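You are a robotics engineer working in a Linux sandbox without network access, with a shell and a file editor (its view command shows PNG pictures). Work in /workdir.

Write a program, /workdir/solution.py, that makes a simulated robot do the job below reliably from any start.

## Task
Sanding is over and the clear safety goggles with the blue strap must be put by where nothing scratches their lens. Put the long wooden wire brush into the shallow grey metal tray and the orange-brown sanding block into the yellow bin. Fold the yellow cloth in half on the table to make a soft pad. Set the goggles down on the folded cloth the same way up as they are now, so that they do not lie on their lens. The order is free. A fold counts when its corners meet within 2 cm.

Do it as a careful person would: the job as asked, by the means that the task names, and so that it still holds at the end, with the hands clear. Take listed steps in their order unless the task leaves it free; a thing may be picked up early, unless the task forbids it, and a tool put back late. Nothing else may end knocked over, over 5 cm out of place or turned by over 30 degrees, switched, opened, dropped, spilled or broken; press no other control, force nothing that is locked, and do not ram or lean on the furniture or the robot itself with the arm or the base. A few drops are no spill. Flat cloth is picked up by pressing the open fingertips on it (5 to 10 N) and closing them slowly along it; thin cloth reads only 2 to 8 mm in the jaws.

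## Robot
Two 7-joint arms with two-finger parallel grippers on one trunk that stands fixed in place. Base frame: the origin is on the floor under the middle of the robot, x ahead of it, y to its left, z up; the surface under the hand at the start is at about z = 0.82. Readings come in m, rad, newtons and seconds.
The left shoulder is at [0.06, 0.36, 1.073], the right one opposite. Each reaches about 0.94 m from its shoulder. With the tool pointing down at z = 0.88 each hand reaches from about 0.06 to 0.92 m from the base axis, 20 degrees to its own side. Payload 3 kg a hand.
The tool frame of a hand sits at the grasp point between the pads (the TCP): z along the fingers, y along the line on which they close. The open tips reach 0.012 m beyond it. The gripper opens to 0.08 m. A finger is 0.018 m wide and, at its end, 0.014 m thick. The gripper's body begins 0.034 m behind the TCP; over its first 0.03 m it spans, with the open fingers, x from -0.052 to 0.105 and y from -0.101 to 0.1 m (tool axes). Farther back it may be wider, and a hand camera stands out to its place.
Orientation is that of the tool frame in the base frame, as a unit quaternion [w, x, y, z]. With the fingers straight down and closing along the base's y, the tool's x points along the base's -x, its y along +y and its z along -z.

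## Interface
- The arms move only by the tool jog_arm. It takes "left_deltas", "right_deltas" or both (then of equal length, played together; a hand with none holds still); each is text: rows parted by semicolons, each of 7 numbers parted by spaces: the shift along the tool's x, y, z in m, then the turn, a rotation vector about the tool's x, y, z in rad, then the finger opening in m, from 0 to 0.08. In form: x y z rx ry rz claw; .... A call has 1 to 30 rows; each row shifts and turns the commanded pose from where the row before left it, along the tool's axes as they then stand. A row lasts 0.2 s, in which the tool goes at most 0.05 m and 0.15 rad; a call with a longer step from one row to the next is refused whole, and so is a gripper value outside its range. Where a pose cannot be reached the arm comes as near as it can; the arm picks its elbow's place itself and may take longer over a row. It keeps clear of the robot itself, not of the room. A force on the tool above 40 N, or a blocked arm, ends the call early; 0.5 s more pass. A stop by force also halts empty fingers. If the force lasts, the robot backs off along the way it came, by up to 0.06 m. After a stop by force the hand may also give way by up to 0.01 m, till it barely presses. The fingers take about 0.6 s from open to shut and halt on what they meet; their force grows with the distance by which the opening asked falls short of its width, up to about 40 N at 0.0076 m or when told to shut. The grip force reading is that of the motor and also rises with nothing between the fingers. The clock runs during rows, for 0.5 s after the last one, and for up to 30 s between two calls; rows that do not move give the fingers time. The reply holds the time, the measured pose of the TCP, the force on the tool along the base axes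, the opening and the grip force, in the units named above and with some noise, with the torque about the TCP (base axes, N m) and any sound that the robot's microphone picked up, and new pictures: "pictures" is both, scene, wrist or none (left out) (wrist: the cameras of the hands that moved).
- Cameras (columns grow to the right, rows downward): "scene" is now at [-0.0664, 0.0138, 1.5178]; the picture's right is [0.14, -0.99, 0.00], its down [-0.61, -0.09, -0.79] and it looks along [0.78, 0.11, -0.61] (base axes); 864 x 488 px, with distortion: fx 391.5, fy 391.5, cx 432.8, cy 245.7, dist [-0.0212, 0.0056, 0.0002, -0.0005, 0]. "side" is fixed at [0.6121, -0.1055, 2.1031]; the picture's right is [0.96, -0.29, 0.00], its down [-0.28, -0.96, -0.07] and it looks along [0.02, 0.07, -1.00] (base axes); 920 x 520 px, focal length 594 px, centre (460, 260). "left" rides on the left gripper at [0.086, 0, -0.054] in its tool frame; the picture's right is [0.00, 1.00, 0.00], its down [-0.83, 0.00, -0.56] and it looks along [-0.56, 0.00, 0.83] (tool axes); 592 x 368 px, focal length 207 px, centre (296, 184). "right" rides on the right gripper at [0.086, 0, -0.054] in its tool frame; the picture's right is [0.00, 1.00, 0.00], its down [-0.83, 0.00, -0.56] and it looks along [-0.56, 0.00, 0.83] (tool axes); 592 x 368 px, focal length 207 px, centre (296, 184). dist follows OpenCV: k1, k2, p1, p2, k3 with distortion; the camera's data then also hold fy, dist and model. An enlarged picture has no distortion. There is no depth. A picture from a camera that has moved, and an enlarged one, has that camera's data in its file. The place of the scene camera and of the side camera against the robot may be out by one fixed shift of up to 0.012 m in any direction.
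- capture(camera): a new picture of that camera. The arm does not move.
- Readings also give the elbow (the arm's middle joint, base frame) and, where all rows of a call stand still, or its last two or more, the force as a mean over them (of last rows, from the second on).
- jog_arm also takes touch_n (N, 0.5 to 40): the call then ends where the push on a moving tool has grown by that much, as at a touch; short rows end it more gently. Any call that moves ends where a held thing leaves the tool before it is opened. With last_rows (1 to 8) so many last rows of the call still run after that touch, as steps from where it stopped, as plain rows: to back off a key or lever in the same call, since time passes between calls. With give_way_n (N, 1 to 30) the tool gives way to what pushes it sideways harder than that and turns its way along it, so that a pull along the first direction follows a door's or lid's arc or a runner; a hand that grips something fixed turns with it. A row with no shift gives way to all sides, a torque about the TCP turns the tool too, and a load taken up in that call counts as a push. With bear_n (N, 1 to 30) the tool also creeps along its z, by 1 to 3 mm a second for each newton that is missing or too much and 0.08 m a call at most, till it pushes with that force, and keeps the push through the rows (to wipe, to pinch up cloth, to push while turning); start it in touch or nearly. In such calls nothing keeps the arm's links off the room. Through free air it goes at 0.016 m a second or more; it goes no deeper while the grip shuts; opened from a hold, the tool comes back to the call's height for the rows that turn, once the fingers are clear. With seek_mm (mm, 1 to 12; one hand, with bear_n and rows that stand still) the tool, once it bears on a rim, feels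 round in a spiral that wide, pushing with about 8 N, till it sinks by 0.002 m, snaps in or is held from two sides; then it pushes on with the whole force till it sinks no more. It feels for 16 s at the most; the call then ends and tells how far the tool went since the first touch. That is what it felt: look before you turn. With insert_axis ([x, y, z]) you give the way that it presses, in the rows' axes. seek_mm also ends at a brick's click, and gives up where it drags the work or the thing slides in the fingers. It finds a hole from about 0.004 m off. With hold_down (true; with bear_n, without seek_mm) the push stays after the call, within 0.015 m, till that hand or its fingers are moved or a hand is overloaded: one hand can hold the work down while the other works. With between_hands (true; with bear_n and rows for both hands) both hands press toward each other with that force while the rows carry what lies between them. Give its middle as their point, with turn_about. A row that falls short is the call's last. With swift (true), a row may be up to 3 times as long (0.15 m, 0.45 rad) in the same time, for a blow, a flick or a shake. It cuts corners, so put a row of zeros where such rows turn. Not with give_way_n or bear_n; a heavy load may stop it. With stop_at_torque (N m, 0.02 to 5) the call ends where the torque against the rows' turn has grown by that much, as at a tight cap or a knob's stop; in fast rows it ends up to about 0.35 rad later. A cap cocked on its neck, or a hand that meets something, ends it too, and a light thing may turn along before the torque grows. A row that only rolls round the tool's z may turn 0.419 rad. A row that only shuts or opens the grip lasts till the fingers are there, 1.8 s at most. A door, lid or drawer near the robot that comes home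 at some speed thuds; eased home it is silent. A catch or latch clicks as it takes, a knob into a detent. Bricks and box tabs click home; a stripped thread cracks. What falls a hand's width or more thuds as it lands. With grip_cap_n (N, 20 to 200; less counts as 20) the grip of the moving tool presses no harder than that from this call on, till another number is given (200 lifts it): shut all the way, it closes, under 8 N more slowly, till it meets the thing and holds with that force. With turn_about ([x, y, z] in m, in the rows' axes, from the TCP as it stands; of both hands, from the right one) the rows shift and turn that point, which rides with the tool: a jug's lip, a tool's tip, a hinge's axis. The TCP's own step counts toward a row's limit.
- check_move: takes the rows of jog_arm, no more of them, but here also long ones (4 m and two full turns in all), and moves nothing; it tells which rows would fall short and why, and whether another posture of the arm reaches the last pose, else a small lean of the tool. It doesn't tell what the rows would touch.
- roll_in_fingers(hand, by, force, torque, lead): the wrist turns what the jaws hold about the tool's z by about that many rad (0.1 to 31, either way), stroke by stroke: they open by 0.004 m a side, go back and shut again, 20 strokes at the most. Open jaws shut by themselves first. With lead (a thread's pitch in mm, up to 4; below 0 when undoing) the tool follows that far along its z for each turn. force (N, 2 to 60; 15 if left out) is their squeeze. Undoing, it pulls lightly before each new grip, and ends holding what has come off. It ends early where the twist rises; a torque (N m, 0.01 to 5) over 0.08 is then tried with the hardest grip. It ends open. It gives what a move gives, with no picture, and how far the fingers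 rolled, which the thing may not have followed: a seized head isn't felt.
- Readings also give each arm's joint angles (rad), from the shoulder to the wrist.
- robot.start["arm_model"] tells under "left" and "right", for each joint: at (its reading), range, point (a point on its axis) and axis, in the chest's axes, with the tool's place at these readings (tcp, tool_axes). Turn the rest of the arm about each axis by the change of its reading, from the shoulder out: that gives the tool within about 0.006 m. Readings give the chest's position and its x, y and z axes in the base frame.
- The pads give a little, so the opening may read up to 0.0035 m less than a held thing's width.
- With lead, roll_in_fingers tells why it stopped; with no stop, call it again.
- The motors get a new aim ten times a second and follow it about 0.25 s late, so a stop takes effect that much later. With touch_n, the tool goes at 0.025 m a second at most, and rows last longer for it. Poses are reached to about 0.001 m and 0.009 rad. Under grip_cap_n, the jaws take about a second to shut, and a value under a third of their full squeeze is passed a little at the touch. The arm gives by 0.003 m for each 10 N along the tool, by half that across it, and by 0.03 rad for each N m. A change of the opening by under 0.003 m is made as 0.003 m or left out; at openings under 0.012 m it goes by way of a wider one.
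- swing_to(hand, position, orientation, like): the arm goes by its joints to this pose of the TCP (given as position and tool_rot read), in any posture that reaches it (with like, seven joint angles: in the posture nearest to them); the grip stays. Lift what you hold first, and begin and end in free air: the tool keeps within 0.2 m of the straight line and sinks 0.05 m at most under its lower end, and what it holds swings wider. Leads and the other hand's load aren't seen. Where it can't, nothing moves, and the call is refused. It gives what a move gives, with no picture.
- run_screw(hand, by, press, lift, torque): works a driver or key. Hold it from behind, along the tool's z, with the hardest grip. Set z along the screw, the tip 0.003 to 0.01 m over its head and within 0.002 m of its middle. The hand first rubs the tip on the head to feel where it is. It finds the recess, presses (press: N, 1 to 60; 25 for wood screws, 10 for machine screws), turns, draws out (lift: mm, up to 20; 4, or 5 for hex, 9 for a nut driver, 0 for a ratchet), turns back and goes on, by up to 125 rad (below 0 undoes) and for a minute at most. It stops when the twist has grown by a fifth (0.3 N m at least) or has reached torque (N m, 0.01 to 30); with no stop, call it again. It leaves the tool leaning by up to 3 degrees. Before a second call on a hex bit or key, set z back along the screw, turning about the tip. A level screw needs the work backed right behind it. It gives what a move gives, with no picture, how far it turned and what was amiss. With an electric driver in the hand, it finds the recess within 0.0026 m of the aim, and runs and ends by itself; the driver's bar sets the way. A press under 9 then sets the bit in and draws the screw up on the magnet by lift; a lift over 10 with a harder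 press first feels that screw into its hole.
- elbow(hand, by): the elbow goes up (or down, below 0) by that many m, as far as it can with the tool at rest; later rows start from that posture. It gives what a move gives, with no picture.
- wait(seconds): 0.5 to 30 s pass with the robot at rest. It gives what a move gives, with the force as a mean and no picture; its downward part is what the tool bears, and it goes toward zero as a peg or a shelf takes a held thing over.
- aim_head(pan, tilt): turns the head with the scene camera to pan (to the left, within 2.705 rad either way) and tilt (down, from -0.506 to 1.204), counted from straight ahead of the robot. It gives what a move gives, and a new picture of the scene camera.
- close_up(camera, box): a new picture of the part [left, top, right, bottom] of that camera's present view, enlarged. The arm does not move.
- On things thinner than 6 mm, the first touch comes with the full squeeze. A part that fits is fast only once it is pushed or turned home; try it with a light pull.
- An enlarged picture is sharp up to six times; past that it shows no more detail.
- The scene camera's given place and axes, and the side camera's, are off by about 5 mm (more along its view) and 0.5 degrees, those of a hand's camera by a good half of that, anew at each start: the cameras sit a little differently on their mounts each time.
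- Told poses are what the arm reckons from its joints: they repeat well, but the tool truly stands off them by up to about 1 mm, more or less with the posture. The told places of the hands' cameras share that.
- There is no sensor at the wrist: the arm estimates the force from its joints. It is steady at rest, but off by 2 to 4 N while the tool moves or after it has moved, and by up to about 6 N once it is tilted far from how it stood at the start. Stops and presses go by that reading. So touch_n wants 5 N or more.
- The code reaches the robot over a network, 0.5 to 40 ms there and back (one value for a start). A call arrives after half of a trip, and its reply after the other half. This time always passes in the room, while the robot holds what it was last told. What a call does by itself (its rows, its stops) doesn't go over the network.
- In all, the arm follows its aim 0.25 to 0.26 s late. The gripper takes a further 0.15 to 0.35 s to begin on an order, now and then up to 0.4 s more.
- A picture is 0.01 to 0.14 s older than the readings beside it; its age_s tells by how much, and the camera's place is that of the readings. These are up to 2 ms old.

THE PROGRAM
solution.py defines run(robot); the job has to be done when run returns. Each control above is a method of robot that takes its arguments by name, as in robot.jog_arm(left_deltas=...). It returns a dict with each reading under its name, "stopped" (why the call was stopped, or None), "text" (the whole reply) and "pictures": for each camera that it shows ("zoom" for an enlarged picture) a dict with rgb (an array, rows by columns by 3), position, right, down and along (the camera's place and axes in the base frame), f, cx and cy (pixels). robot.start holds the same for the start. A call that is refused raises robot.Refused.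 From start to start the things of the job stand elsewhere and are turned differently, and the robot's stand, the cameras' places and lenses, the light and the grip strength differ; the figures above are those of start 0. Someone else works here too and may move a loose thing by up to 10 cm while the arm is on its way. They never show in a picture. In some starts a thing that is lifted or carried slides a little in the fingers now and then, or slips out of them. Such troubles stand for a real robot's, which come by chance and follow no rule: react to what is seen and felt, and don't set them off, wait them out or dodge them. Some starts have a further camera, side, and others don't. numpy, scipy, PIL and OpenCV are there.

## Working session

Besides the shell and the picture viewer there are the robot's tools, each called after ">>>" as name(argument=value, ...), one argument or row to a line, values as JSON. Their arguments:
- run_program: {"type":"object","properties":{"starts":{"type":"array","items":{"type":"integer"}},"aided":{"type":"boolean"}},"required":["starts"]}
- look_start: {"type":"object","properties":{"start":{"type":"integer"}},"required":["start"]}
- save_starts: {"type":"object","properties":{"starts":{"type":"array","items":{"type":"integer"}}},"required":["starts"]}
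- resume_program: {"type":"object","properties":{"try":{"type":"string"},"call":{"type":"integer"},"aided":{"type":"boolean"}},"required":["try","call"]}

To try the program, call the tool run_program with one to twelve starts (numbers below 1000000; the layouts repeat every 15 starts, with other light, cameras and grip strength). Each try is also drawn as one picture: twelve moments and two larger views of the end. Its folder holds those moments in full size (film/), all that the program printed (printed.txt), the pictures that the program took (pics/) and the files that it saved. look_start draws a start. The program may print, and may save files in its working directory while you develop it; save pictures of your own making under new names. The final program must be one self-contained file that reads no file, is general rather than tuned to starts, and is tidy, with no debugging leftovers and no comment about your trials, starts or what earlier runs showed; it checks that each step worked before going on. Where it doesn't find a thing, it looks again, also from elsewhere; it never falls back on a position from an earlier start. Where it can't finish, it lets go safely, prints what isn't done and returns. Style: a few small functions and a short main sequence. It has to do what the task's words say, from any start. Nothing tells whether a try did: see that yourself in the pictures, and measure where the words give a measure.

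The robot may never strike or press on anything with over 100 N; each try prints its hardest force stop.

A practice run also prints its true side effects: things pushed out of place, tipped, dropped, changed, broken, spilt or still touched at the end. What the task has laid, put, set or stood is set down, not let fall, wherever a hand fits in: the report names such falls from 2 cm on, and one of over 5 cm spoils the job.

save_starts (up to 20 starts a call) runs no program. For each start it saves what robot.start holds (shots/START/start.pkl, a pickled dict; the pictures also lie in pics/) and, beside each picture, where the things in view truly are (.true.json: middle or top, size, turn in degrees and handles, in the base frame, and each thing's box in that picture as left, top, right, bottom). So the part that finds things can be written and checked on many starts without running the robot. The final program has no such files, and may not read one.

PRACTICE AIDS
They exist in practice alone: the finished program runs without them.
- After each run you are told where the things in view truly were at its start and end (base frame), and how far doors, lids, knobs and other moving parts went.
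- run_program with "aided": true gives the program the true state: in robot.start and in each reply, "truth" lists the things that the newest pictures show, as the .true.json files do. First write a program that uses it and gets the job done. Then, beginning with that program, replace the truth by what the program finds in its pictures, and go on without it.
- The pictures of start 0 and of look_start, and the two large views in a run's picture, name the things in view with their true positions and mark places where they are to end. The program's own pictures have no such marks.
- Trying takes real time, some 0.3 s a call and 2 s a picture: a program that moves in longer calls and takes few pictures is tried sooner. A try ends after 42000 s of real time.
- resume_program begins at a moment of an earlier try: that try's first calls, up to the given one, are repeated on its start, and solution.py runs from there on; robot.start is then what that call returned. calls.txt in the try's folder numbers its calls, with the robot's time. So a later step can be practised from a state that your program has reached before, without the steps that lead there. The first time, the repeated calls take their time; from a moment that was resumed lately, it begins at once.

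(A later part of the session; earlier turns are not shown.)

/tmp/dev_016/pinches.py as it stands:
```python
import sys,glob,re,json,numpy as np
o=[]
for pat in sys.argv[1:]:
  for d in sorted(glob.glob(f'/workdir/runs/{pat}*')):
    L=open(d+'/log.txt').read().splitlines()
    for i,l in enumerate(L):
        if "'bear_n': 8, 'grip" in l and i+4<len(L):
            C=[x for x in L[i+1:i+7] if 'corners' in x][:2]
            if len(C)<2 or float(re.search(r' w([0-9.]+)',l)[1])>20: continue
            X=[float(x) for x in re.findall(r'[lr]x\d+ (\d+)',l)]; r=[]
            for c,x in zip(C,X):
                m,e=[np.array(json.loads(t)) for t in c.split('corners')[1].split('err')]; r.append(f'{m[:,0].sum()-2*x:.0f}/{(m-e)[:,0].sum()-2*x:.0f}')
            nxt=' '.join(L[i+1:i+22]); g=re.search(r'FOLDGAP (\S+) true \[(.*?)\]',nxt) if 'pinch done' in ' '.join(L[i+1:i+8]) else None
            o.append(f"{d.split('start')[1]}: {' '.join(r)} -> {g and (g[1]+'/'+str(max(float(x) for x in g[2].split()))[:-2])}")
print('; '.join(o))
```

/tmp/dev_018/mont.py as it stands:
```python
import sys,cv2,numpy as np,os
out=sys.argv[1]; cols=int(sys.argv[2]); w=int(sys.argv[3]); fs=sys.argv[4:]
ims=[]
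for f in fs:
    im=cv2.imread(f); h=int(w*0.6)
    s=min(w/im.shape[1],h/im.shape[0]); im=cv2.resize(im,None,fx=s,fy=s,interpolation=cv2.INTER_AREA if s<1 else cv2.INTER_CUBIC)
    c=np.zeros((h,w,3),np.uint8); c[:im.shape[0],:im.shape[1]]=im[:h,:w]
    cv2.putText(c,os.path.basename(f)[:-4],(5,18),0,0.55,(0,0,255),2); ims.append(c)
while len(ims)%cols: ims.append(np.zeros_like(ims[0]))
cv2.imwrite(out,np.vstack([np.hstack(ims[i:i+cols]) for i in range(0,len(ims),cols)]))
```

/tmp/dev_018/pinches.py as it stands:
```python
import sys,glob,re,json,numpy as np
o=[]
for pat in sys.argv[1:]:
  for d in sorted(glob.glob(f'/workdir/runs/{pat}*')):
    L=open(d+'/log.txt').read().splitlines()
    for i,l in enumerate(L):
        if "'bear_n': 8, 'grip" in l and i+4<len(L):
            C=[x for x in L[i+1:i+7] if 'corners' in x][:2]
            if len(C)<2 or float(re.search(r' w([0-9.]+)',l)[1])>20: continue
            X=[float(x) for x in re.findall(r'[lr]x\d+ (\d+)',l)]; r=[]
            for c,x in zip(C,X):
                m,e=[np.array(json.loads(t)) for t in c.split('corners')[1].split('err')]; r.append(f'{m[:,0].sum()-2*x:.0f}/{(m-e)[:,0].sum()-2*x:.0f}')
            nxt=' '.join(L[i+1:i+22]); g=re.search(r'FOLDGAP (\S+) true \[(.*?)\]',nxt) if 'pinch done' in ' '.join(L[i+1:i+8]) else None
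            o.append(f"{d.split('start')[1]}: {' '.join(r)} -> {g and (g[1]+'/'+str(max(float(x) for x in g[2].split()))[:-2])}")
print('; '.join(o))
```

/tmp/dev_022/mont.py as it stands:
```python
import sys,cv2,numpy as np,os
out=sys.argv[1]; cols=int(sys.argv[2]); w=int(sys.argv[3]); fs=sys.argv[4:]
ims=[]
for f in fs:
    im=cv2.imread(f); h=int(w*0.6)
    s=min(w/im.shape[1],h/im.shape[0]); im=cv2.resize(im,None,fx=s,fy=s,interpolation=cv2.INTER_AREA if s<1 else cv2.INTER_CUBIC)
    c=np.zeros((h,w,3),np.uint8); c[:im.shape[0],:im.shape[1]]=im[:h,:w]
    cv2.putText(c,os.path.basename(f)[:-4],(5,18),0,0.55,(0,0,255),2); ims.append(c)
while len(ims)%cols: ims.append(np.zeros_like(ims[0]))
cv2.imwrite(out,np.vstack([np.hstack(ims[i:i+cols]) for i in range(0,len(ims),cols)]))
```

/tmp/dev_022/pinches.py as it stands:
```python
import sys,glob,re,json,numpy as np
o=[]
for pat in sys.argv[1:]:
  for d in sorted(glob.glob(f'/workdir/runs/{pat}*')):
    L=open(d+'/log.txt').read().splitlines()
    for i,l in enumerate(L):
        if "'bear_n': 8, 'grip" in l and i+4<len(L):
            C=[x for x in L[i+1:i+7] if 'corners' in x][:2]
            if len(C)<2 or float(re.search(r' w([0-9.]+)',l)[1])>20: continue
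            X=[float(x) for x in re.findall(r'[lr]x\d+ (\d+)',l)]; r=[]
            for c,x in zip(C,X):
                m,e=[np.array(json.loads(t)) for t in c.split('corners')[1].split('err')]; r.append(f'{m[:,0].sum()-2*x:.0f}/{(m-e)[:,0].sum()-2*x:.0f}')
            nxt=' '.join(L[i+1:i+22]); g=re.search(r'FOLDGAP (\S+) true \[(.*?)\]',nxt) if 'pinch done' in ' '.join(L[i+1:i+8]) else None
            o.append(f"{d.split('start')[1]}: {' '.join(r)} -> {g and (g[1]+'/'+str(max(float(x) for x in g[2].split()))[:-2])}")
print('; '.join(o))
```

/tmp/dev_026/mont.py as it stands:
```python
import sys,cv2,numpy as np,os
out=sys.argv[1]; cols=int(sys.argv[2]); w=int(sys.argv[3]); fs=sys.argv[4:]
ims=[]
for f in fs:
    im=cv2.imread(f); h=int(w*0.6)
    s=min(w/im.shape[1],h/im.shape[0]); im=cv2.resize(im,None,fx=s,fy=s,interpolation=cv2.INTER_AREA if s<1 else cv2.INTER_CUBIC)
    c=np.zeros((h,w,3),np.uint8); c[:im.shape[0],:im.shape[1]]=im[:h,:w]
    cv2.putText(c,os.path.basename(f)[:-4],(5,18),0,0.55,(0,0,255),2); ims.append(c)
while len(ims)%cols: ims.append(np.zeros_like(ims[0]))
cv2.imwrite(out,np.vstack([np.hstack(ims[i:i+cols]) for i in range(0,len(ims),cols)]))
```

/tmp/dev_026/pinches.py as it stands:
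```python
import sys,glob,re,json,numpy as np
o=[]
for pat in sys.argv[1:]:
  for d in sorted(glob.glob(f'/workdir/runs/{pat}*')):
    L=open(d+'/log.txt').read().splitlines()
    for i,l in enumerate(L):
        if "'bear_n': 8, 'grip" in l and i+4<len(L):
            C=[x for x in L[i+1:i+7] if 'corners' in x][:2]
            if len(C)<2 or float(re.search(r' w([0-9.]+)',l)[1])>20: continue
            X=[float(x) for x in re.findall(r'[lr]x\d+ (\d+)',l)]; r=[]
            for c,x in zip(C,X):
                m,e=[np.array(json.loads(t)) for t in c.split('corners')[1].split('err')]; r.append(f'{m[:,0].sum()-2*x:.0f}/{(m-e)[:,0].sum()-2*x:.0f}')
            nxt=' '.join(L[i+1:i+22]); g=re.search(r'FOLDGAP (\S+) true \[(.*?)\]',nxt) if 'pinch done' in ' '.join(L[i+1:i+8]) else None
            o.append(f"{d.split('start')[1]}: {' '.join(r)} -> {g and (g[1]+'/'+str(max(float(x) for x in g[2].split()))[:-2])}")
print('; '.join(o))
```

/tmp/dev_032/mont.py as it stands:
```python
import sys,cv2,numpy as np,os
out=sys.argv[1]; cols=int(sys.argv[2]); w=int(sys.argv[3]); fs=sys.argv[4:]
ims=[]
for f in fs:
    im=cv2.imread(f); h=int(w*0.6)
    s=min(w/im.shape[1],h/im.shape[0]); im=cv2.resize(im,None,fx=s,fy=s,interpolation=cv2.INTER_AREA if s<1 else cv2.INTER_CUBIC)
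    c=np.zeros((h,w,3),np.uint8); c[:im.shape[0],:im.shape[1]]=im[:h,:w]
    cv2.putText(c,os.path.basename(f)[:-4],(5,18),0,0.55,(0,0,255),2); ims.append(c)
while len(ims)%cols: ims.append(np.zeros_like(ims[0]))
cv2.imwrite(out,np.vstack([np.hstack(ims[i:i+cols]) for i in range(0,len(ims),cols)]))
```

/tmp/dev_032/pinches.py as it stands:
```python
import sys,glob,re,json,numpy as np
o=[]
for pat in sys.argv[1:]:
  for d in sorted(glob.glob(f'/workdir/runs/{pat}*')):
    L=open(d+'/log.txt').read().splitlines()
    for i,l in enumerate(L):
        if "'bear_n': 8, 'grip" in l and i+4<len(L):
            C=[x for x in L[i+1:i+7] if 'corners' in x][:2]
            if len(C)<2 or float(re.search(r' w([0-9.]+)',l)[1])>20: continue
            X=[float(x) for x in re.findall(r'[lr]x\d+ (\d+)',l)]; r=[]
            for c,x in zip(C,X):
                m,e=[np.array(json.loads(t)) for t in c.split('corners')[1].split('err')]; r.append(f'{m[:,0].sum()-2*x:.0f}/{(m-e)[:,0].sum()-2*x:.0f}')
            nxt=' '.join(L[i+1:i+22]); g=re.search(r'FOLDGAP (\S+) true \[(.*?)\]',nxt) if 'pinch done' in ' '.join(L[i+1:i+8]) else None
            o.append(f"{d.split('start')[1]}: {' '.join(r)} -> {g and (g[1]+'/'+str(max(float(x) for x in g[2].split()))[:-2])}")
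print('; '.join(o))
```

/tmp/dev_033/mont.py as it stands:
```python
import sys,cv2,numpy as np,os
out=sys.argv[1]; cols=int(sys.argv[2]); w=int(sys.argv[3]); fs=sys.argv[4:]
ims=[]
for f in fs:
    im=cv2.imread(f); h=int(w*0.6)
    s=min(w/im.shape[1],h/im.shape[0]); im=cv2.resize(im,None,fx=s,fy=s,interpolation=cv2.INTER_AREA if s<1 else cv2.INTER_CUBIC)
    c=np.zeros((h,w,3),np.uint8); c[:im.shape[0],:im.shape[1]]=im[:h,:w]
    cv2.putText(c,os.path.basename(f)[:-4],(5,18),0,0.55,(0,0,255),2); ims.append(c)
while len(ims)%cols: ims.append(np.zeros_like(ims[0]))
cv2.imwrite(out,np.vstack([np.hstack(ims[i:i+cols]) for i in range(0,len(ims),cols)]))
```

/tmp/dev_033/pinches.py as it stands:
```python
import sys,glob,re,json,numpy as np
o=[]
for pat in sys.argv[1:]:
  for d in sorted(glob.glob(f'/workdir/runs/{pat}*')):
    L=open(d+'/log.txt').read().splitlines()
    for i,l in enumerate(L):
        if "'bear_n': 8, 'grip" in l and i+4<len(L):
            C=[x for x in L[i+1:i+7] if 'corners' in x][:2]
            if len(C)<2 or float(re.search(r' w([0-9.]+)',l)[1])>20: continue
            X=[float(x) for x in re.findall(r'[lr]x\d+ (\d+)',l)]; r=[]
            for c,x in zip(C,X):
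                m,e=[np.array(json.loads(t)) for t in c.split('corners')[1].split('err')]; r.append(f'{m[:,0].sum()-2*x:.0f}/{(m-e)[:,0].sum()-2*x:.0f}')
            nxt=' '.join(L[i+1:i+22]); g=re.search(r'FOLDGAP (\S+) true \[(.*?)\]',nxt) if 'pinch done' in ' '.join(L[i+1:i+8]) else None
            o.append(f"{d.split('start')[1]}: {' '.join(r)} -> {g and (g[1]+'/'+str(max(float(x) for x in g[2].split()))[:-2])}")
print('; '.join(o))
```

View /tmp/m237.png

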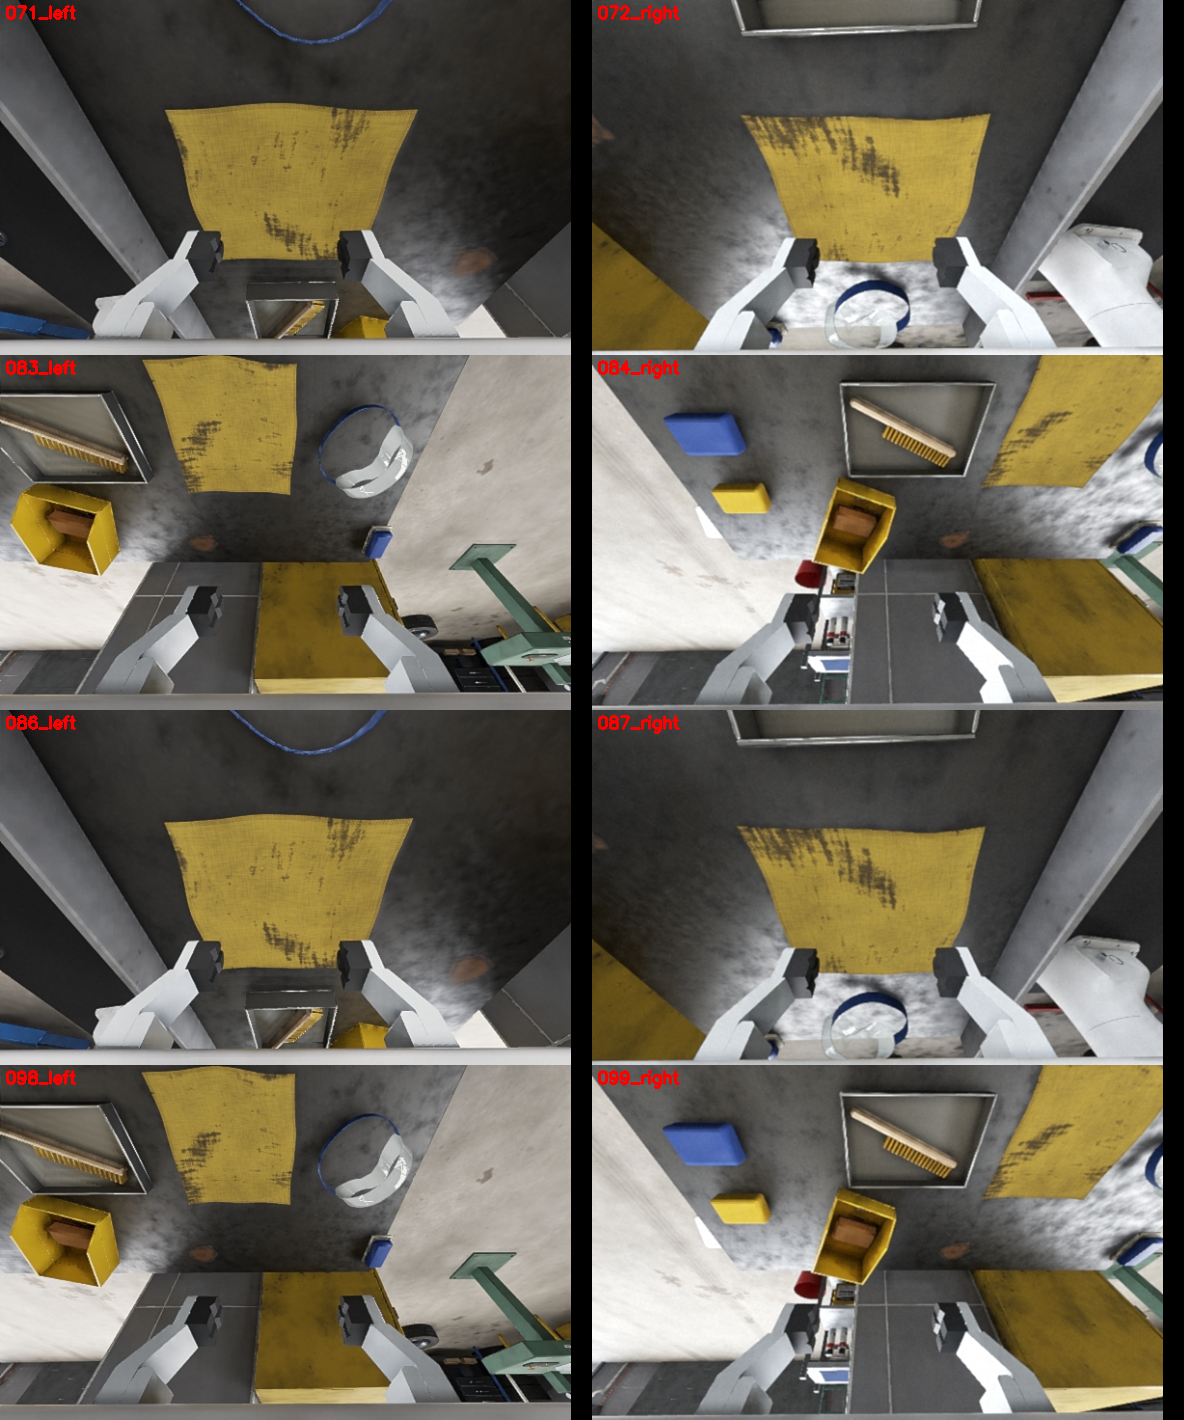

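```bash
cd /workdir; sed -n 50,66p runs/033_start237/calls.txt; python3 dev/pinches.py 032 2>&1 | tail -15; grep -h "grip_cap_n': 200}" runs/0{15,16,18,27,31,32}_*/log.txt | grep bear_n | grep -o " w[0-9]\.[0-9]" | sort | uniq -c | tr '\n' ' '
cat > solution.py <<'EOF'
def run(robot):
    s = robot.start
    print({k: s[k] for k in s if "grip" in k or "position" in k})
    for hand in ("left", "right"):
        robot.capture(camera=hand)
    for _ in range(3):
        s = robot.wait(seconds=0.5)
        print({k: s[k] for k in s if "grip" in k})
EOF
```

```text
50 125.3 s jog_arm
51 125.3 s capture
52 125.3 s capture
53 132.8 s jog_arm
54 132.8 s capture
55 132.9 s capture
56 134.2 s jog_arm
57 137.9 s jog_arm
58 139.4 s jog_arm
59 142.1 s jog_arm
60 144.8 s jog_arm
61 146.7 s jog_arm
62 148.7 s jog_arm
63 152.3 s jog_arm
64 152.4 s capture
65 152.4 s capture
66 160.0 s jog_arm
15: -7/-1 4/7 -> 1/4; 216: 1/-1 4/7 -> 8/6; 221: -4/2 2/5 -> 8/4; 223: -2/-1 -1/-2 -> 5/5; 224: 2/6 6/6 -> 7/5; 225: -3/-3 7/4 -> 6/5; 226: -3/-2 6/5 -> None; 30: -4/-1 9/6 -> 6/4; 32: 1/-2 4/5 -> None; 69: 3/4 -49/1 -> None; 69: -1/0 -54/-3 -> None; 69: 1/1 -64/-2 -> None; 69: 2/3 3/2 -> None
      2  w2.3       7  w2.4      19  w2.5      17  w2.6       8  w2.7       2  w2.9       4  w3.0       2  w3.1       6  w3.2       1  w3.8       2  w4.2       1  w4.3       2  w4.4       1  w4.5       2  w4.6       1  w5.0       2  w5.2       3  w5.3       2  w5.4       2  w5.5       1  w5.6       1  w5.7       4  w5.8       1  w6.0       1  w6.4       1  w6.6       1  w7.0 grep: runs/031_*/log.txt: No such file or directory
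```

>>> resume_program(
  try="033_start237",
  call=59,
)

```text
start 237: the program ran to its end; ended at 145 s after 5 calls; force stops 0; side effects: polish cloth is still touched; picture: runs/034_start237/film.png
truly, at the start (base frame, m): wire brush middle [0.869, 0.199, 0.839], turned 98.0 degrees; silver plug tray top [0.5, -0.2, 0.824], turned 90.0 degrees; sanding block middle [0.774, 0.001, 0.837], turned -120.0 degrees; parts bin middle [0.731, -0.334, 0.87], turned -114.0 degrees; polishing cloth middle [0.499, 0.131, 0.821], its own corners [[0.632, -0.005, 0.821], [0.636, 0.255, 0.821], [0.373, 0.262, 0.821], [0.369, 0.002, 0.821]], 100% lying open; body repair table top top [0.61, -0.1, 0.82], turned 90.0 degrees; safety goggles middle [0.518, 0.402, 0.857], turned 141.0 degrees; plug tray middle [0.5, -0.2, 0.837], turned 90.0 degrees; wheel weight middle [0.67, -0.257, 0.827], turned -103.0 degrees; wheel weight middle [0.655, -0.307, 0.827], turned -101.0 degrees; wheel weight middle [0.712, -0.276, 0.827], turned -125.0 degrees
truly, at the end (base frame, m): wire brush middle [0.5, -0.214, 0.838], turned 65.0 degrees; silver plug tray top [0.5, -0.2, 0.824], turned 90.0 degrees; sanding block middle [0.724, -0.329, 0.846], turned -111.0 degrees; parts bin middle [0.731, -0.334, 0.87], turned -114.0 degrees; polishing cloth middle [0.501, 0.132, 0.822], its own corners [[0.606, -0.005, 0.821], [0.61, 0.255, 0.821], [0.404, 0.262, 0.821], [0.399, 0.003, 0.821]], 83% lying open; body repair table top top [0.61, -0.1, 0.82], turned 90.0 degrees; safety goggles middle [0.518, 0.402, 0.857], turned 141.0 degrees; plug tray middle [0.5, -0.2, 0.837], turned 90.0 degrees; wheel weight middle [0.67, -0.257, 0.827], turned -103.0 degrees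; wheel weight middle [0.655, -0.307, 0.827], turned -101.0 degrees; wheel weight middle [0.712, -0.276, 0.827], turned -125.0 degrees; wheel weight middle [0.695, -0.319, 0.827], turned -113.0 degrees; felt pad middle [0.8, 0.53, 0.84], turned -180.0 degrees
{'left_position': [0.5018, 0.2353, 0.8339], 'left_grip_width': 0.0071, 'left_gripper_force': 3.4, 'right_position': [0.5022, 0.0265, 0.834], 'right_grip_width': 0.0058, 'right_gripper_force': 3.5, 'chest position': [-0.0003, -0.0002, 1.073]}
{'left_grip_width': 0.0071, 'left_gripper_force': 3.4, 'right_grip_width': 0.0058, 'right_gripper_force': 2.8}
{'left_grip_width': 0.0071, 'left_gripper_force': 3.9, 'right_grip_width': 0.0058, 'right_gripper_force': 3.2}
{'left_grip_width': 0.0071, 'left_gripper_force': 3.8, 'right_grip_width': 0.0058, 'right_gripper_force': 3.5}
```

```bash
cd /workdir; for f in runs/0{12,13,14,15,16,17,18,20,23,24,27,32}_*/log.txt; do grep "grip_cap_n': 200}" $f | grep bear_n | grep " w[0-9]\.[0-9]" | sed -E 's/.* w([0-9.]+) F.* w([0-9.]+) F.*/\1,\2/' | tr '\n' ' ' | sed "s|^|$(echo $f | cut -d/ -f2 | sed 's/_start/:/') |"; echo -n "; "; done 2>/dev/null; echo; grep -l "uneven" runs/*/printed.txt
```

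```text
012:19 2.7,2.7 ; 013:28 6.3,2.5 ; 014:26 3.6,3.4 ; 014:30 2.5,2.5 ; 014:31 2.6,2.6 ; 014:32 3.0,2.7 ; 015:26 4.2,4.4 ; 015:30 2.5,2.5 ; 015:33 2.6,3.1 ; 015:34 2.6,2.6 ; 015:35 2.6,2.6 ; 015:36 2.3,2.5 ; 015:37 2.7,3.1 ; 015:38 3.2,3.2 5.5,4.6 ; 016:39 5.2,3.2 ; 016:40 2.7,5.3 ; 016:42 2.6,2.6 ; 016:43 2.6,2.6 ; 016:44 6.0,2.4 ; 016:45 2.5,2.9 ; 016:46 2.5,5.7 ; 016:47 2.4,2.4 ; 016:50 3.0,3.8 ; 016:56 5.8,5.6 ; 017:57 4.1,4.9 ; 018:58 2.5,2.5 ; 018:59 2.3,5.2 ; 018:60 4.3,2.5 ; 018:61 2.9,2.7 ; 018:62 3.2,2.4 ; 018:63 7.0,2.6 2.6,2.6 ; 018:64 2.4,2.4 ; 018:65 2.5,2.6 ; 018:66 3.2,2.5 ; 018:67 5.5,4.4 ; 018:68 2.7,3.0 ; 018:69 5.4,5.8 ; ; ; ; ; ; ; ; ; ; ; ; ; ; ; ; ; ; ; ; ; ; ; 027:15 6.6,2.6 ; 027:225 2.7,2.7 ; 027:30 3.0,2.5 ; 032:15 2.6,2.6 ; 032:216 2.5,2.5 ; 032:221 2.5,2.5 ; 032:223 2.5,6.4 ; 032:224 5.3,2.6 ; 032:225 3.2,2.7 ; 032:226 2.5,2.7 ; 032:30 2.5,2.5 ; 032:32 2.4,3.0 ; 032:69 5.3,5.0 4.5,5.4 5.8,5.8 4.6,4.2 ; 
runs/015_start38/printed.txt
runs/018_start63/printed.txt
runs/026_start219/printed.txt
runs/032_start69/printed.txt
runs/033_start237/printed.txt
```

```bash
cd /workdir; ls runs/034_start237/pics | grep png | tr '\n' ' '; P=runs/034_start237/pics; Q=runs/033_start237/pics; R=runs/027_start15; python3 dev/t_buckle.py $R runs/027_start225 runs/027_start30 runs/018_start63 runs/015_start38 runs/013_start28; L=$(ls $P/*_left.png | tail -1); RR=$(ls $P/*_right.png | tail -1); python3 dev/mont.py /tmp/m237b.png 2 592 $L $RR $Q/142_left.png $Q/143_right.png runs/033_start231/pics/060_left.png runs/033_start231/pics/061_right.png
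```

```text
079_left.png 080_right.png 027_start15 114_l p 104/-105=-1 | 115_r p 104/-98=6
027_start225 130_l p 96/-100=-5 | 131_r p 106/-98=8
027_start30 123_l p 109/-113=-4 | 124_r p 117/-106=11
018_start63 110_l p 103/-111=-8 | 111_r p 110/-102=8 | 127_l p 109/-107=2 | 128_r p 110/-102=8
015_start38 061_l p 112/-73=39 | 062_r p 111/-115=-4 | 079_l p 106/-108=-1 | 080_r p 113/-112=2
013_start28 091_l p 104/-101=2 | 092_r p 106/-103=4
```

View /tmp/m237b.png

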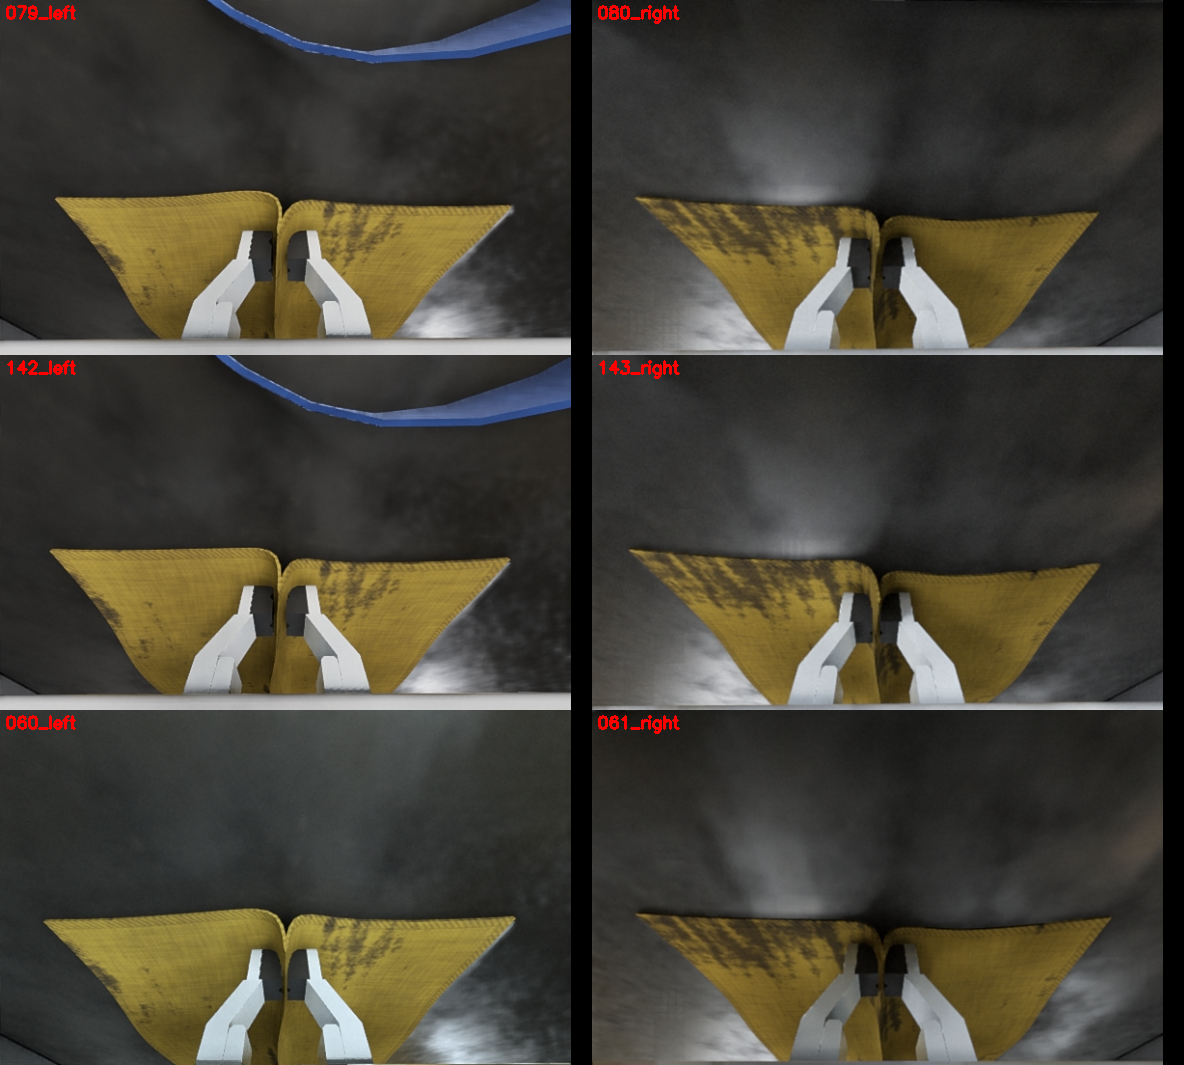

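```bash
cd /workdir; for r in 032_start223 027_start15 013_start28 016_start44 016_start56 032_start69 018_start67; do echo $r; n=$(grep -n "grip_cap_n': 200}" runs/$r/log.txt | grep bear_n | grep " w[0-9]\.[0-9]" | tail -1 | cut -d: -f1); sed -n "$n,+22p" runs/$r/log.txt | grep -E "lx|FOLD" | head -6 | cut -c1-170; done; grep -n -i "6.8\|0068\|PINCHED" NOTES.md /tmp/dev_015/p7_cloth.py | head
```

```text
032_start223
[ 90 232.9] lx11 554 84 834 ypr -91 -0 0 w2.5 F[0, 0, 8] j[0.7, 0.4, -0.2, 2.2, 0.1, 0.6, -1.2] | rx11 551 -124 834 ypr 89 -0 -0 w6.4 F[-2, -1, 10] j[-0.1, 0.4, 0.5, 2.2,
[ 93 237.1] lx18 442 87 963 ypr -91 0 -0 w2.5 F[1, -2, 1] j[0.7, -0.1, -0.1, 2.5, -0.0, 0.8, -1.0] | rx18 440 -124 963 ypr 89 0 1 w2.5 F[0, 1, 0] j[-0.1, -0.2, 0.7, 2.5, 
[ 94 238.0] lx2 442 87 963 ypr -91 0 -0 w2.5 F[1, -2, 1] j[0.7, -0.1, -0.1, 2.5, -0.0, 0.8, -1.0] | rx2 440 -124 963 ypr 89 0 0 w2.5 F[0, 1, 0] j[-0.1, -0.2, 0.7, 2.5, 0.
[ 95 243.5] lx25 643 83 845 ypr -91 -0 -0 w2.5 F[-1, 0, 0] j[0.7, 0.6, -0.3, 1.8, 0.2, 0.7, -1.3] | rx25 640 -126 845 ypr 89 -0 0 w2.5 F[0, -1, 0] j[-0.0, 0.6, 0.4, 1.9, 
[ 98 245.1] lx2 643 83 845 ypr -91 -0 -0 w49.8 F[-1, 0, 0] j[0.7, 0.6, -0.3, 1.8, 0.2, 0.7, -1.3] | rx2 640 -126 845 ypr 89 -0 -0 w49.6 F[0, 1, 0] j[0.0, 0.6, 0.4, 1.9, -
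[ 99 246.8] lx6 642 83 981 ypr -90 0 0 w49.8 F[0, 1, 1] j[0.7, 0.4, -0.3, 1.8, 0.1, 1.0, -1.2] | rx6 641 -126 981 ypr 89 0 -0 w49.6 F[0, 1, 1] j[-0.1, 0.4, 0.5, 1.9, -0.2
027_start15
[ 89 211.4] lx11 603 136 834 ypr -90 0 0 w6.6 F[0, -2, 8] j[0.2, 0.5, 0.2, 2.1, -0.2, 0.6, -1.1] | rx11 600 -72 834 ypr 90 -0 -0 w2.6 F[0, 0, 8] j[0.2, 0.5, 0.2, 2.0, -0.
[ 92 215.7] lx18 491 138 963 ypr -90 1 -1 w2.5 F[0, -1, -1] j[0.2, -0.0, 0.3, 2.4, 0.0, 0.8, -1.1] | rx18 489 -73 963 ypr 90 -0 0 w2.6 F[0, 0, 1] j[0.2, 0.1, 0.4, 2.3, -0
[ 93 216.6] lx2 491 138 963 ypr -90 1 -1 w2.5 F[0, -1, -1] j[0.2, -0.0, 0.3, 2.4, 0.0, 0.8, -1.1] | rx2 490 -73 962 ypr 90 -0 0 w2.6 F[0, 0, 1] j[0.2, 0.1, 0.4, 2.3, -0.0
[ 94 221.9] lx24 691 135 846 ypr -90 -0 0 w2.5 F[-1, 0, 0] j[0.2, 0.7, 0.2, 1.7, -0.2, 0.8, -1.1] | rx24 689 -76 845 ypr 90 0 -0 w2.6 F[-1, 0, 2] j[0.2, 0.7, 0.2, 1.6, -0
[ 95 223.7] lx2 691 135 846 ypr -90 -0 0 w50.0 F[-1, 0, 0] j[0.2, 0.7, 0.2, 1.7, -0.2, 0.8, -1.1] | rx2 689 -76 845 ypr 90 0 0 w50.5 F[-1, 0, 1] j[0.2, 0.7, 0.2, 1.6, -0.
[ 96 225.4] lx6 692 136 981 ypr -90 -0 -0 w50.0 F[0, -1, 0] j[0.1, 0.5, 0.2, 1.7, -0.1, 1.0, -1.2] | rx6 689 -75 981 ypr 90 0 0 w50.5 F[1, -1, 1] j[0.2, 0.5, 0.3, 1.6, -0
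013_start28
[ 70 179.1] lx11 554 86 834 ypr -91 0 0 w6.3 F[-1, 0, 9] j[0.8, 0.4, -0.2, 2.2, 0.2, 0.6, -1.2] | rx11 550 -126 834 ypr 89 -0 0 w2.5 F[1, 1, 6] j[-0.0, 0.4, 0.5, 2.2, -0.
[ 73 183.3] lx18 444 89 962 ypr -91 0 -0 w2.5 F[1, -2, -2] j[0.8, -0.1, -0.2, 2.5, -0.0, 0.8, -1.0] | rx18 438 -122 962 ypr 89 0 0 w2.5 F[0, 1, -1] j[-0.1, -0.2, 0.6, 2.5
[ 74 184.2] lx2 443 89 962 ypr -91 0 -0 w2.5 F[1, -2, -2] j[0.8, -0.1, -0.2, 2.5, -0.0, 0.8, -1.0] | rx2 438 -122 962 ypr 89 0 0 w2.5 F[1, 1, -1] j[-0.1, -0.2, 0.6, 2.5, 
[ 75 189.5] lx24 643 84 846 ypr -91 -0 0 w2.5 F[0, -1, 0] j[0.7, 0.6, -0.2, 1.8, 0.2, 0.7, -1.3] | rx24 639 -128 846 ypr 89 -0 -0 w2.5 F[-1, 0, -1] j[-0.0, 0.6, 0.4, 1.9,
[ 76 191.5] lx2 644 84 846 ypr -91 -0 0 w49.6 F[0, -2, -1] j[0.7, 0.6, -0.2, 1.8, 0.2, 0.7, -1.3] | rx2 639 -128 846 ypr 89 -0 -0 w50.2 F[0, 0, -1] j[-0.0, 0.6, 0.4, 1.9,
[ 77 193.2] lx6 644 84 982 ypr -91 0 -0 w49.6 F[0, -2, -3] j[0.7, 0.4, -0.3, 1.8, 0.1, 1.0, -1.2] | rx6 639 -127 980 ypr 89 0 0 w50.2 F[-3, 1, -1] j[-0.1, 0.4, 0.5, 1.9, 
016_start44
[ 71 170.7] lx11 560 48 834 ypr -105 -0 0 w6.0 F[0, 0, 8] j[0.4, 0.5, 0.2, 2.1, -0.1, 0.6, -1.2] | rx11 510 -138 834 ypr 75 -0 -0 w2.4 F[1, 1, 8] j[0.1, 0.3, 0.4, 2.4, -0
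[ 74 174.9] lx18 452 77 962 ypr -105 0 -1 w2.4 F[1, 1, 1] j[0.4, -0.0, 0.3, 2.4, 0.0, 0.8, -1.2] | rx18 402 -111 963 ypr 75 -0 0 w2.4 F[1, 1, -1] j[0.1, -0.2, 0.5, 2.6, 0
[ 75 175.8] lx2 452 76 962 ypr -105 0 -1 w2.4 F[2, 1, 1] j[0.4, -0.0, 0.3, 2.4, 0.0, 0.8, -1.2] | rx2 402 -111 963 ypr 75 -0 0 w2.4 F[1, 1, -1] j[0.1, -0.2, 0.5, 2.6, 0.2
[ 76 181.2] lx24 647 25 847 ypr -105 -0 0 w2.4 F[0, 2, 1] j[0.4, 0.7, 0.2, 1.7, -0.2, 0.8, -1.2] | rx24 596 -161 846 ypr 75 0 0 w2.4 F[1, 2, 0] j[0.0, 0.4, 0.3, 2.1, -0.3
[ 77 182.9] lx2 647 25 846 ypr -105 -0 0 w50.2 F[-1, 1, -1] j[0.4, 0.7, 0.2, 1.7, -0.2, 0.8, -1.2] | rx2 596 -161 846 ypr 75 0 0 w49.7 F[1, 2, -1] j[0.0, 0.4, 0.3, 2.1, -
[ 78 184.6] lx6 646 25 981 ypr -105 -0 0 w50.2 F[1, 0, 0] j[0.3, 0.5, 0.2, 1.7, -0.1, 1.0, -1.2] | rx6 596 -160 982 ypr 75 0 0 w49.7 F[2, 0, 0] j[-0.0, 0.2, 0.4, 2.1, -0.
016_start56
[ 62 157.2] lx11 607 30 834 ypr -92 -0 1 w5.8 F[-2, 0, 9] j[0.3, 0.6, 0.3, 1.9, -0.3, 0.7, -0.9] | rx11 600 -174 834 ypr 88 -0 0 w5.6 F[-2, -1, 7] j[0.4, 0.4, -0.0, 2.1, 
[ 65 161.4] lx18 495 35 961 ypr -92 -0 -0 w2.6 F[1, -2, -1] j[0.2, 0.1, 0.4, 2.2, -0.1, 0.8, -0.9] | rx18 488 -171 962 ypr 88 0 -0 w2.7 F[0, 1, 0] j[0.4, -0.1, 0.0, 2.5, 
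[ 66 162.3] lx2 496 35 966 ypr -92 0 0 w2.6 F[0, -1, -2] j[0.2, 0.1, 0.4, 2.2, -0.1, 0.8, -0.9] | rx2 490 -171 966 ypr 88 0 -0 w2.7 F[-2, 2, 1] j[0.4, -0.1, 0.0, 2.5, 0.0
[ 67 163.2] lx2 496 35 966 ypr -92 0 0 w2.6 F[0, 0, -1] j[0.2, 0.1, 0.4, 2.2, -0.1, 0.8, -0.9] | rx2 489 -171 966 ypr 88 0 -0 w2.7 F[-2, 1, 1] j[0.4, -0.1, 0.0, 2.5, 0.0,
[ 68 168.5] lx24 696 28 845 ypr -92 -0 0 w2.6 F[0, 0, -1] j[0.3, 0.8, 0.3, 1.5, -0.3, 0.9, -1.0] | rx24 689 -178 845 ypr 88 0 -0 w2.7 F[-3, -1, 2] j[0.3, 0.6, -0.0, 1.8, 
[ 69 170.4] lx2 696 28 845 ypr -92 -0 0 w50.4 F[0, 0, -1] j[0.3, 0.8, 0.3, 1.5, -0.3, 0.9, -1.0] | rx2 689 -177 845 ypr 88 0 -0 w49.8 F[-3, -1, 2] j[0.3, 0.6, -0.0, 1.8, 
032_start69
[186 442.9] lx11 510 184 834 ypr -90 -0 0 w4.6 F[2, -2, 8] j[0.4, 0.3, 0.0, 2.5, -0.0, 0.4, -1.2] | rx11 508 -21 833 ypr 90 -0 -0 w4.2 F[-1, 0, 8] j[0.5, 0.4, 0.2, 2.2, -
[189 447.1] lx18 397 185 963 ypr -90 0 0 w2.6 F[0, -2, -1] j[0.4, -0.3, 0.1, 2.7, 0.0, 0.7, -1.1] | rx18 398 -24 963 ypr 90 -0 0 w3.2 F[0, 1, 0] j[0.5, -0.1, 0.3, 2.4, 0.
[190 448.0] lx2 397 185 963 ypr -90 0 0 w2.6 F[0, -2, -1] j[0.4, -0.3, 0.1, 2.7, 0.0, 0.7, -1.1] | rx2 397 -23 963 ypr 90 -0 0 w3.2 F[0, 1, 0] j[0.5, -0.1, 0.3, 2.4, 0.0,
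[191 453.6] lx25 598 185 844 ypr -90 0 -0 w2.6 F[-2, -1, 0] j[0.4, 0.4, -0.1, 2.2, 0.1, 0.6, -1.3] | rx25 598 -24 845 ypr 90 0 -0 w3.2 F[-2, 3, 0] j[0.5, 0.6, 0.0, 1.9, -
[194 458.2] lx20 398 186 965 ypr -90 -0 0 w2.6 F[0, -2, 0] j[0.5, -0.3, -0.0, 2.7, -0.0, 0.7, -1.1] | rx20 397 -24 966 ypr 90 -0 -0 w3.2 F[-1, 3, 0] j[0.6, -0.1, 0.2, 2.4
[195 459.1] lx2 399 186 965 ypr -90 -0 0 w2.6 F[0, -2, 0] j[0.5, -0.3, -0.0, 2.7, -0.0, 0.7, -1.1] | rx2 397 -24 966 ypr 90 -0 0 w3.2 F[-1, 3, 0] j[0.6, -0.1, 0.2, 2.4, 0
018_start67
[ 61 145.8] lx11 504 233 834 ypr -91 -0 0 w5.5 F[1, -1, 9] j[0.7, 0.2, -0.4, 2.5, 0.2, 0.4, -1.5] | rx11 499 23 834 ypr 89 -0 -0 w4.4 F[1, 1, 8] j[0.4, 0.5, 0.3, 2.1, -0.
[ 64 150.0] lx18 390 235 962 ypr -91 -0 -0 w2.7 F[0, 0, 0] j[0.7, -0.4, -0.3, 2.8, -0.2, 0.8, -1.1] | rx18 388 24 963 ypr 89 0 0 w2.7 F[0, 1, 0] j[0.4, 0.0, 0.4, 2.3, -0.
[ 65 151.0] lx2 391 235 962 ypr -91 -0 -0 w2.7 F[0, 0, 0] j[0.7, -0.4, -0.3, 2.8, -0.2, 0.8, -1.1] | rx2 389 24 963 ypr 89 0 0 w2.7 F[0, 1, 0] j[0.4, 0.0, 0.4, 2.3, -0.0,
[ 66 156.3] lx24 592 232 845 ypr -91 0 0 w2.7 F[0, 0, 0] j[0.6, 0.4, -0.3, 2.2, 0.2, 0.6, -1.5] | rx24 588 20 846 ypr 89 -0 -0 w2.7 F[1, 1, 1] j[0.4, 0.6, 0.3, 1.8, -0.2,
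[ 67 158.1] lx2 592 232 845 ypr -91 -0 -0 w49.8 F[0, 0, 0] j[0.6, 0.4, -0.3, 2.2, 0.2, 0.6, -1.5] | rx2 588 20 846 ypr 89 -0 -0 w49.8 F[1, 1, 1] j[0.4, 0.6, 0.3, 1.8, -0.
[ 68 159.8] lx6 592 231 981 ypr -91 0 0 w49.8 F[-1, 0, 0] j[0.7, 0.1, -0.4, 2.2, 0.1, 0.9, -1.4] | rx6 589 20 981 ypr 89 -0 0 w49.8 F[2, -1, 0] j[0.3, 0.4, 0.3, 1.8, -0.1
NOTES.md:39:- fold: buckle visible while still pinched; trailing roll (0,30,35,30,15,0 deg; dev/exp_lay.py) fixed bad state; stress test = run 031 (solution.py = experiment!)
/tmp/dev_015/p7_cloth.py:5:# The way of the pinched middle line as (forward, up): lifted till both halves hang, then laid down as it is drawn away.
/tmp/dev_015/p7_cloth.py:8:PINCH, PINCHED = 0.06, (0.0012, 0.0068)
/tmp/dev_015/p7_cloth.py:66:def pinched(arms):
/tmp/dev_015/p7_cloth.py:67:    return all(PINCHED[0] < arms.width(hand) < PINCHED[1] for hand in HANDS)
/tmp/dev_015/p7_cloth.py:80:    if not pinched(arms) or np.abs(np.sum(ends, axis=1)).max() > 0.014:
/tmp/dev_015/p7_cloth.py:86:    """Lifts the pinched cloth and lays it down as a pad, whose size tells the gap between its corners."""
/tmp/dev_015/p7_cloth.py:114:        raise Trouble("it could not be pinched" if bench.fold_gap is None else "its corners do not meet")
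```

```bash
cd /workdir; ls -d runs/02[89]* runs/03[01]*; for r in runs/028* runs/029* runs/030*; do echo $r; cat $r/printed.txt | head; ls $r/pics | grep png | tr '\n' ' '; echo; done; cat runs/031_start15/printed.txt 2>/dev/null | head -20; cat dev/exp_lay.py | head -50
```

```text
runs/028_start15
runs/029_start15
runs/030_start15
runs/031_start15
runs/031_start16
runs/031_start18
runs/031_start19
runs/031_start21
runs/031_start23
runs/031_start26
runs/031_start29
runs/028_start15
start [[588, -94, 821], [622, 163, 821], [599, 161, 821], [586, -97, 823]] gaps 4 23 w [2.5, 2.6]
drag 0.02 [[608, -95, 821], [643, 162, 821], [620, 161, 821], [606, -97, 823]] gaps 3 23 w [2.5, 2.6]
drag 0.04 [[629, -94, 821], [662, 163, 821], [638, 161, 821], [626, -97, 823]] gaps 5 24 w [2.5, 2.6]
drag 0.06 [[649, -95, 821], [683, 162, 821], [658, 160, 821], [646, -98, 823]] gaps 5 25 w [2.5, 2.6]
open [[648, -97, 821], [670, 161, 821], [645, 158, 821], [645, -99, 823]] gaps 4 25 w [50.0, 50.5]
up [[648, -97, 821], [670, 161, 821], [645, 158, 821], [645, -99, 823]] gaps 4 25 w [50.0, 50.5]
121_left.png 122_right.png 126_left.png 127_right.png 130_left.png 131_right.png 
runs/029_start15
hang [[480, -103, 845], [498, 156, 847], [492, 157, 843], [478, -101, 850]] gaps 6 7
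laid [[589, -95, 821], [625, 144, 821], [593, 159, 821], [587, -97, 823]] gaps 3 35
hang [[480, -103, 846], [491, 151, 850], [489, 158, 843], [480, -100, 850]] gaps 5 10
laid [[588, -106, 821], [595, 151, 821], [582, 156, 822], [587, -103, 822]] gaps 3 14
hang [[481, -104, 845], [493, 151, 848], [492, 156, 841], [479, -101, 850]] gaps 6 9
laid [[591, -106, 821], [595, 151, 821], [582, 156, 822], [590, -104, 822]] gaps 2 14
123_left.png 124_right.png 127_left.png 128_right.png 132_left.png 133_right.png 
runs/030_start15
roll (6, 5) (4, 9); roll (7, 7) (5, 5); old (6, 2) (5, 5); roll (8, 7) (5, 4); old (15, 9) (5, 5); flat (8, 7) (5, 5); old (8, 8) (4, 5); fast (7, 9) (5, 4); old (8, 8) (5, 4); taut (5, 2) (4, 3); old (6, 2) (5, 5); slack (9, 10) (7, 3); 

# ---- experiment: lay-down variants; rows are (forward, up, roll deg, spread)
def _gaps(r):
    for t in r.get('truth') or []:
        if t['name'] == 'polishing cloth':
            C = np.array(t['own_corners']) * 1000
            return round(np.linalg.norm(C[0] - C[3])), round(np.linalg.norm(C[1] - C[2]))
def _along(poses, way):
    way = np.array(way, float); paths = along(poses, way[:, :2]); yaw = poses['left'][3] + np.pi / 2
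    for h in HANDS:
        paths[h][:, 4] = -SIDE[h] * np.radians(way[:, 2])
        paths[h][:, :2] += SIDE[h] * way[:, 3:] * [-np.sin(yaw), np.cos(yaw)]
    return paths
OLD = [(-0.11, 0.145), (-0.09, 0.125), (-0.03, 0.104), (0.03, 0.064), (0.075, 0.03), (0.09, 0.024)]
FLAT = [(-0.13, 0.145), (-0.12, 0.122), (-0.03, 0.106), (0.04, 0.08), (0.1, 0.035), (0.11, 0.024)]
def _v(way, rolls=(0,) * 6, spread=0.0, step=0.012): return [(*p, r, spread) for p, r in zip(way, rolls)], step
VARIANTS = {
    'old': _v(OLD),
    'flat': _v(FLAT),
    'fast': _v(OLD, step=0.03),
    'roll': _v(OLD, (0, 30, 35, 30, 15, 0)),
    'roll20': _v(OLD, (20, 20, 20, 20, 15, 0)),
    'taut': _v(OLD, spread=0.003),
    'slack': _v(OLD, spread=-0.004),
}
def _cycle(arms, poses, name):
    way, step = VARIANTS[name]
    arms.go(_along(poses, [(0, 0.145, 0, 0), way[0]]), 0.015)
    arms.jog(dict.fromkeys(HANDS, [[0] * 7] * 2)); hang = _gaps(arms.state)
    arms.go(_along(poses, way[1:]), step)
    return hang, _gaps(arms.state)ls: cannot access 'runs/030_start15/pics': No such file or directory
```

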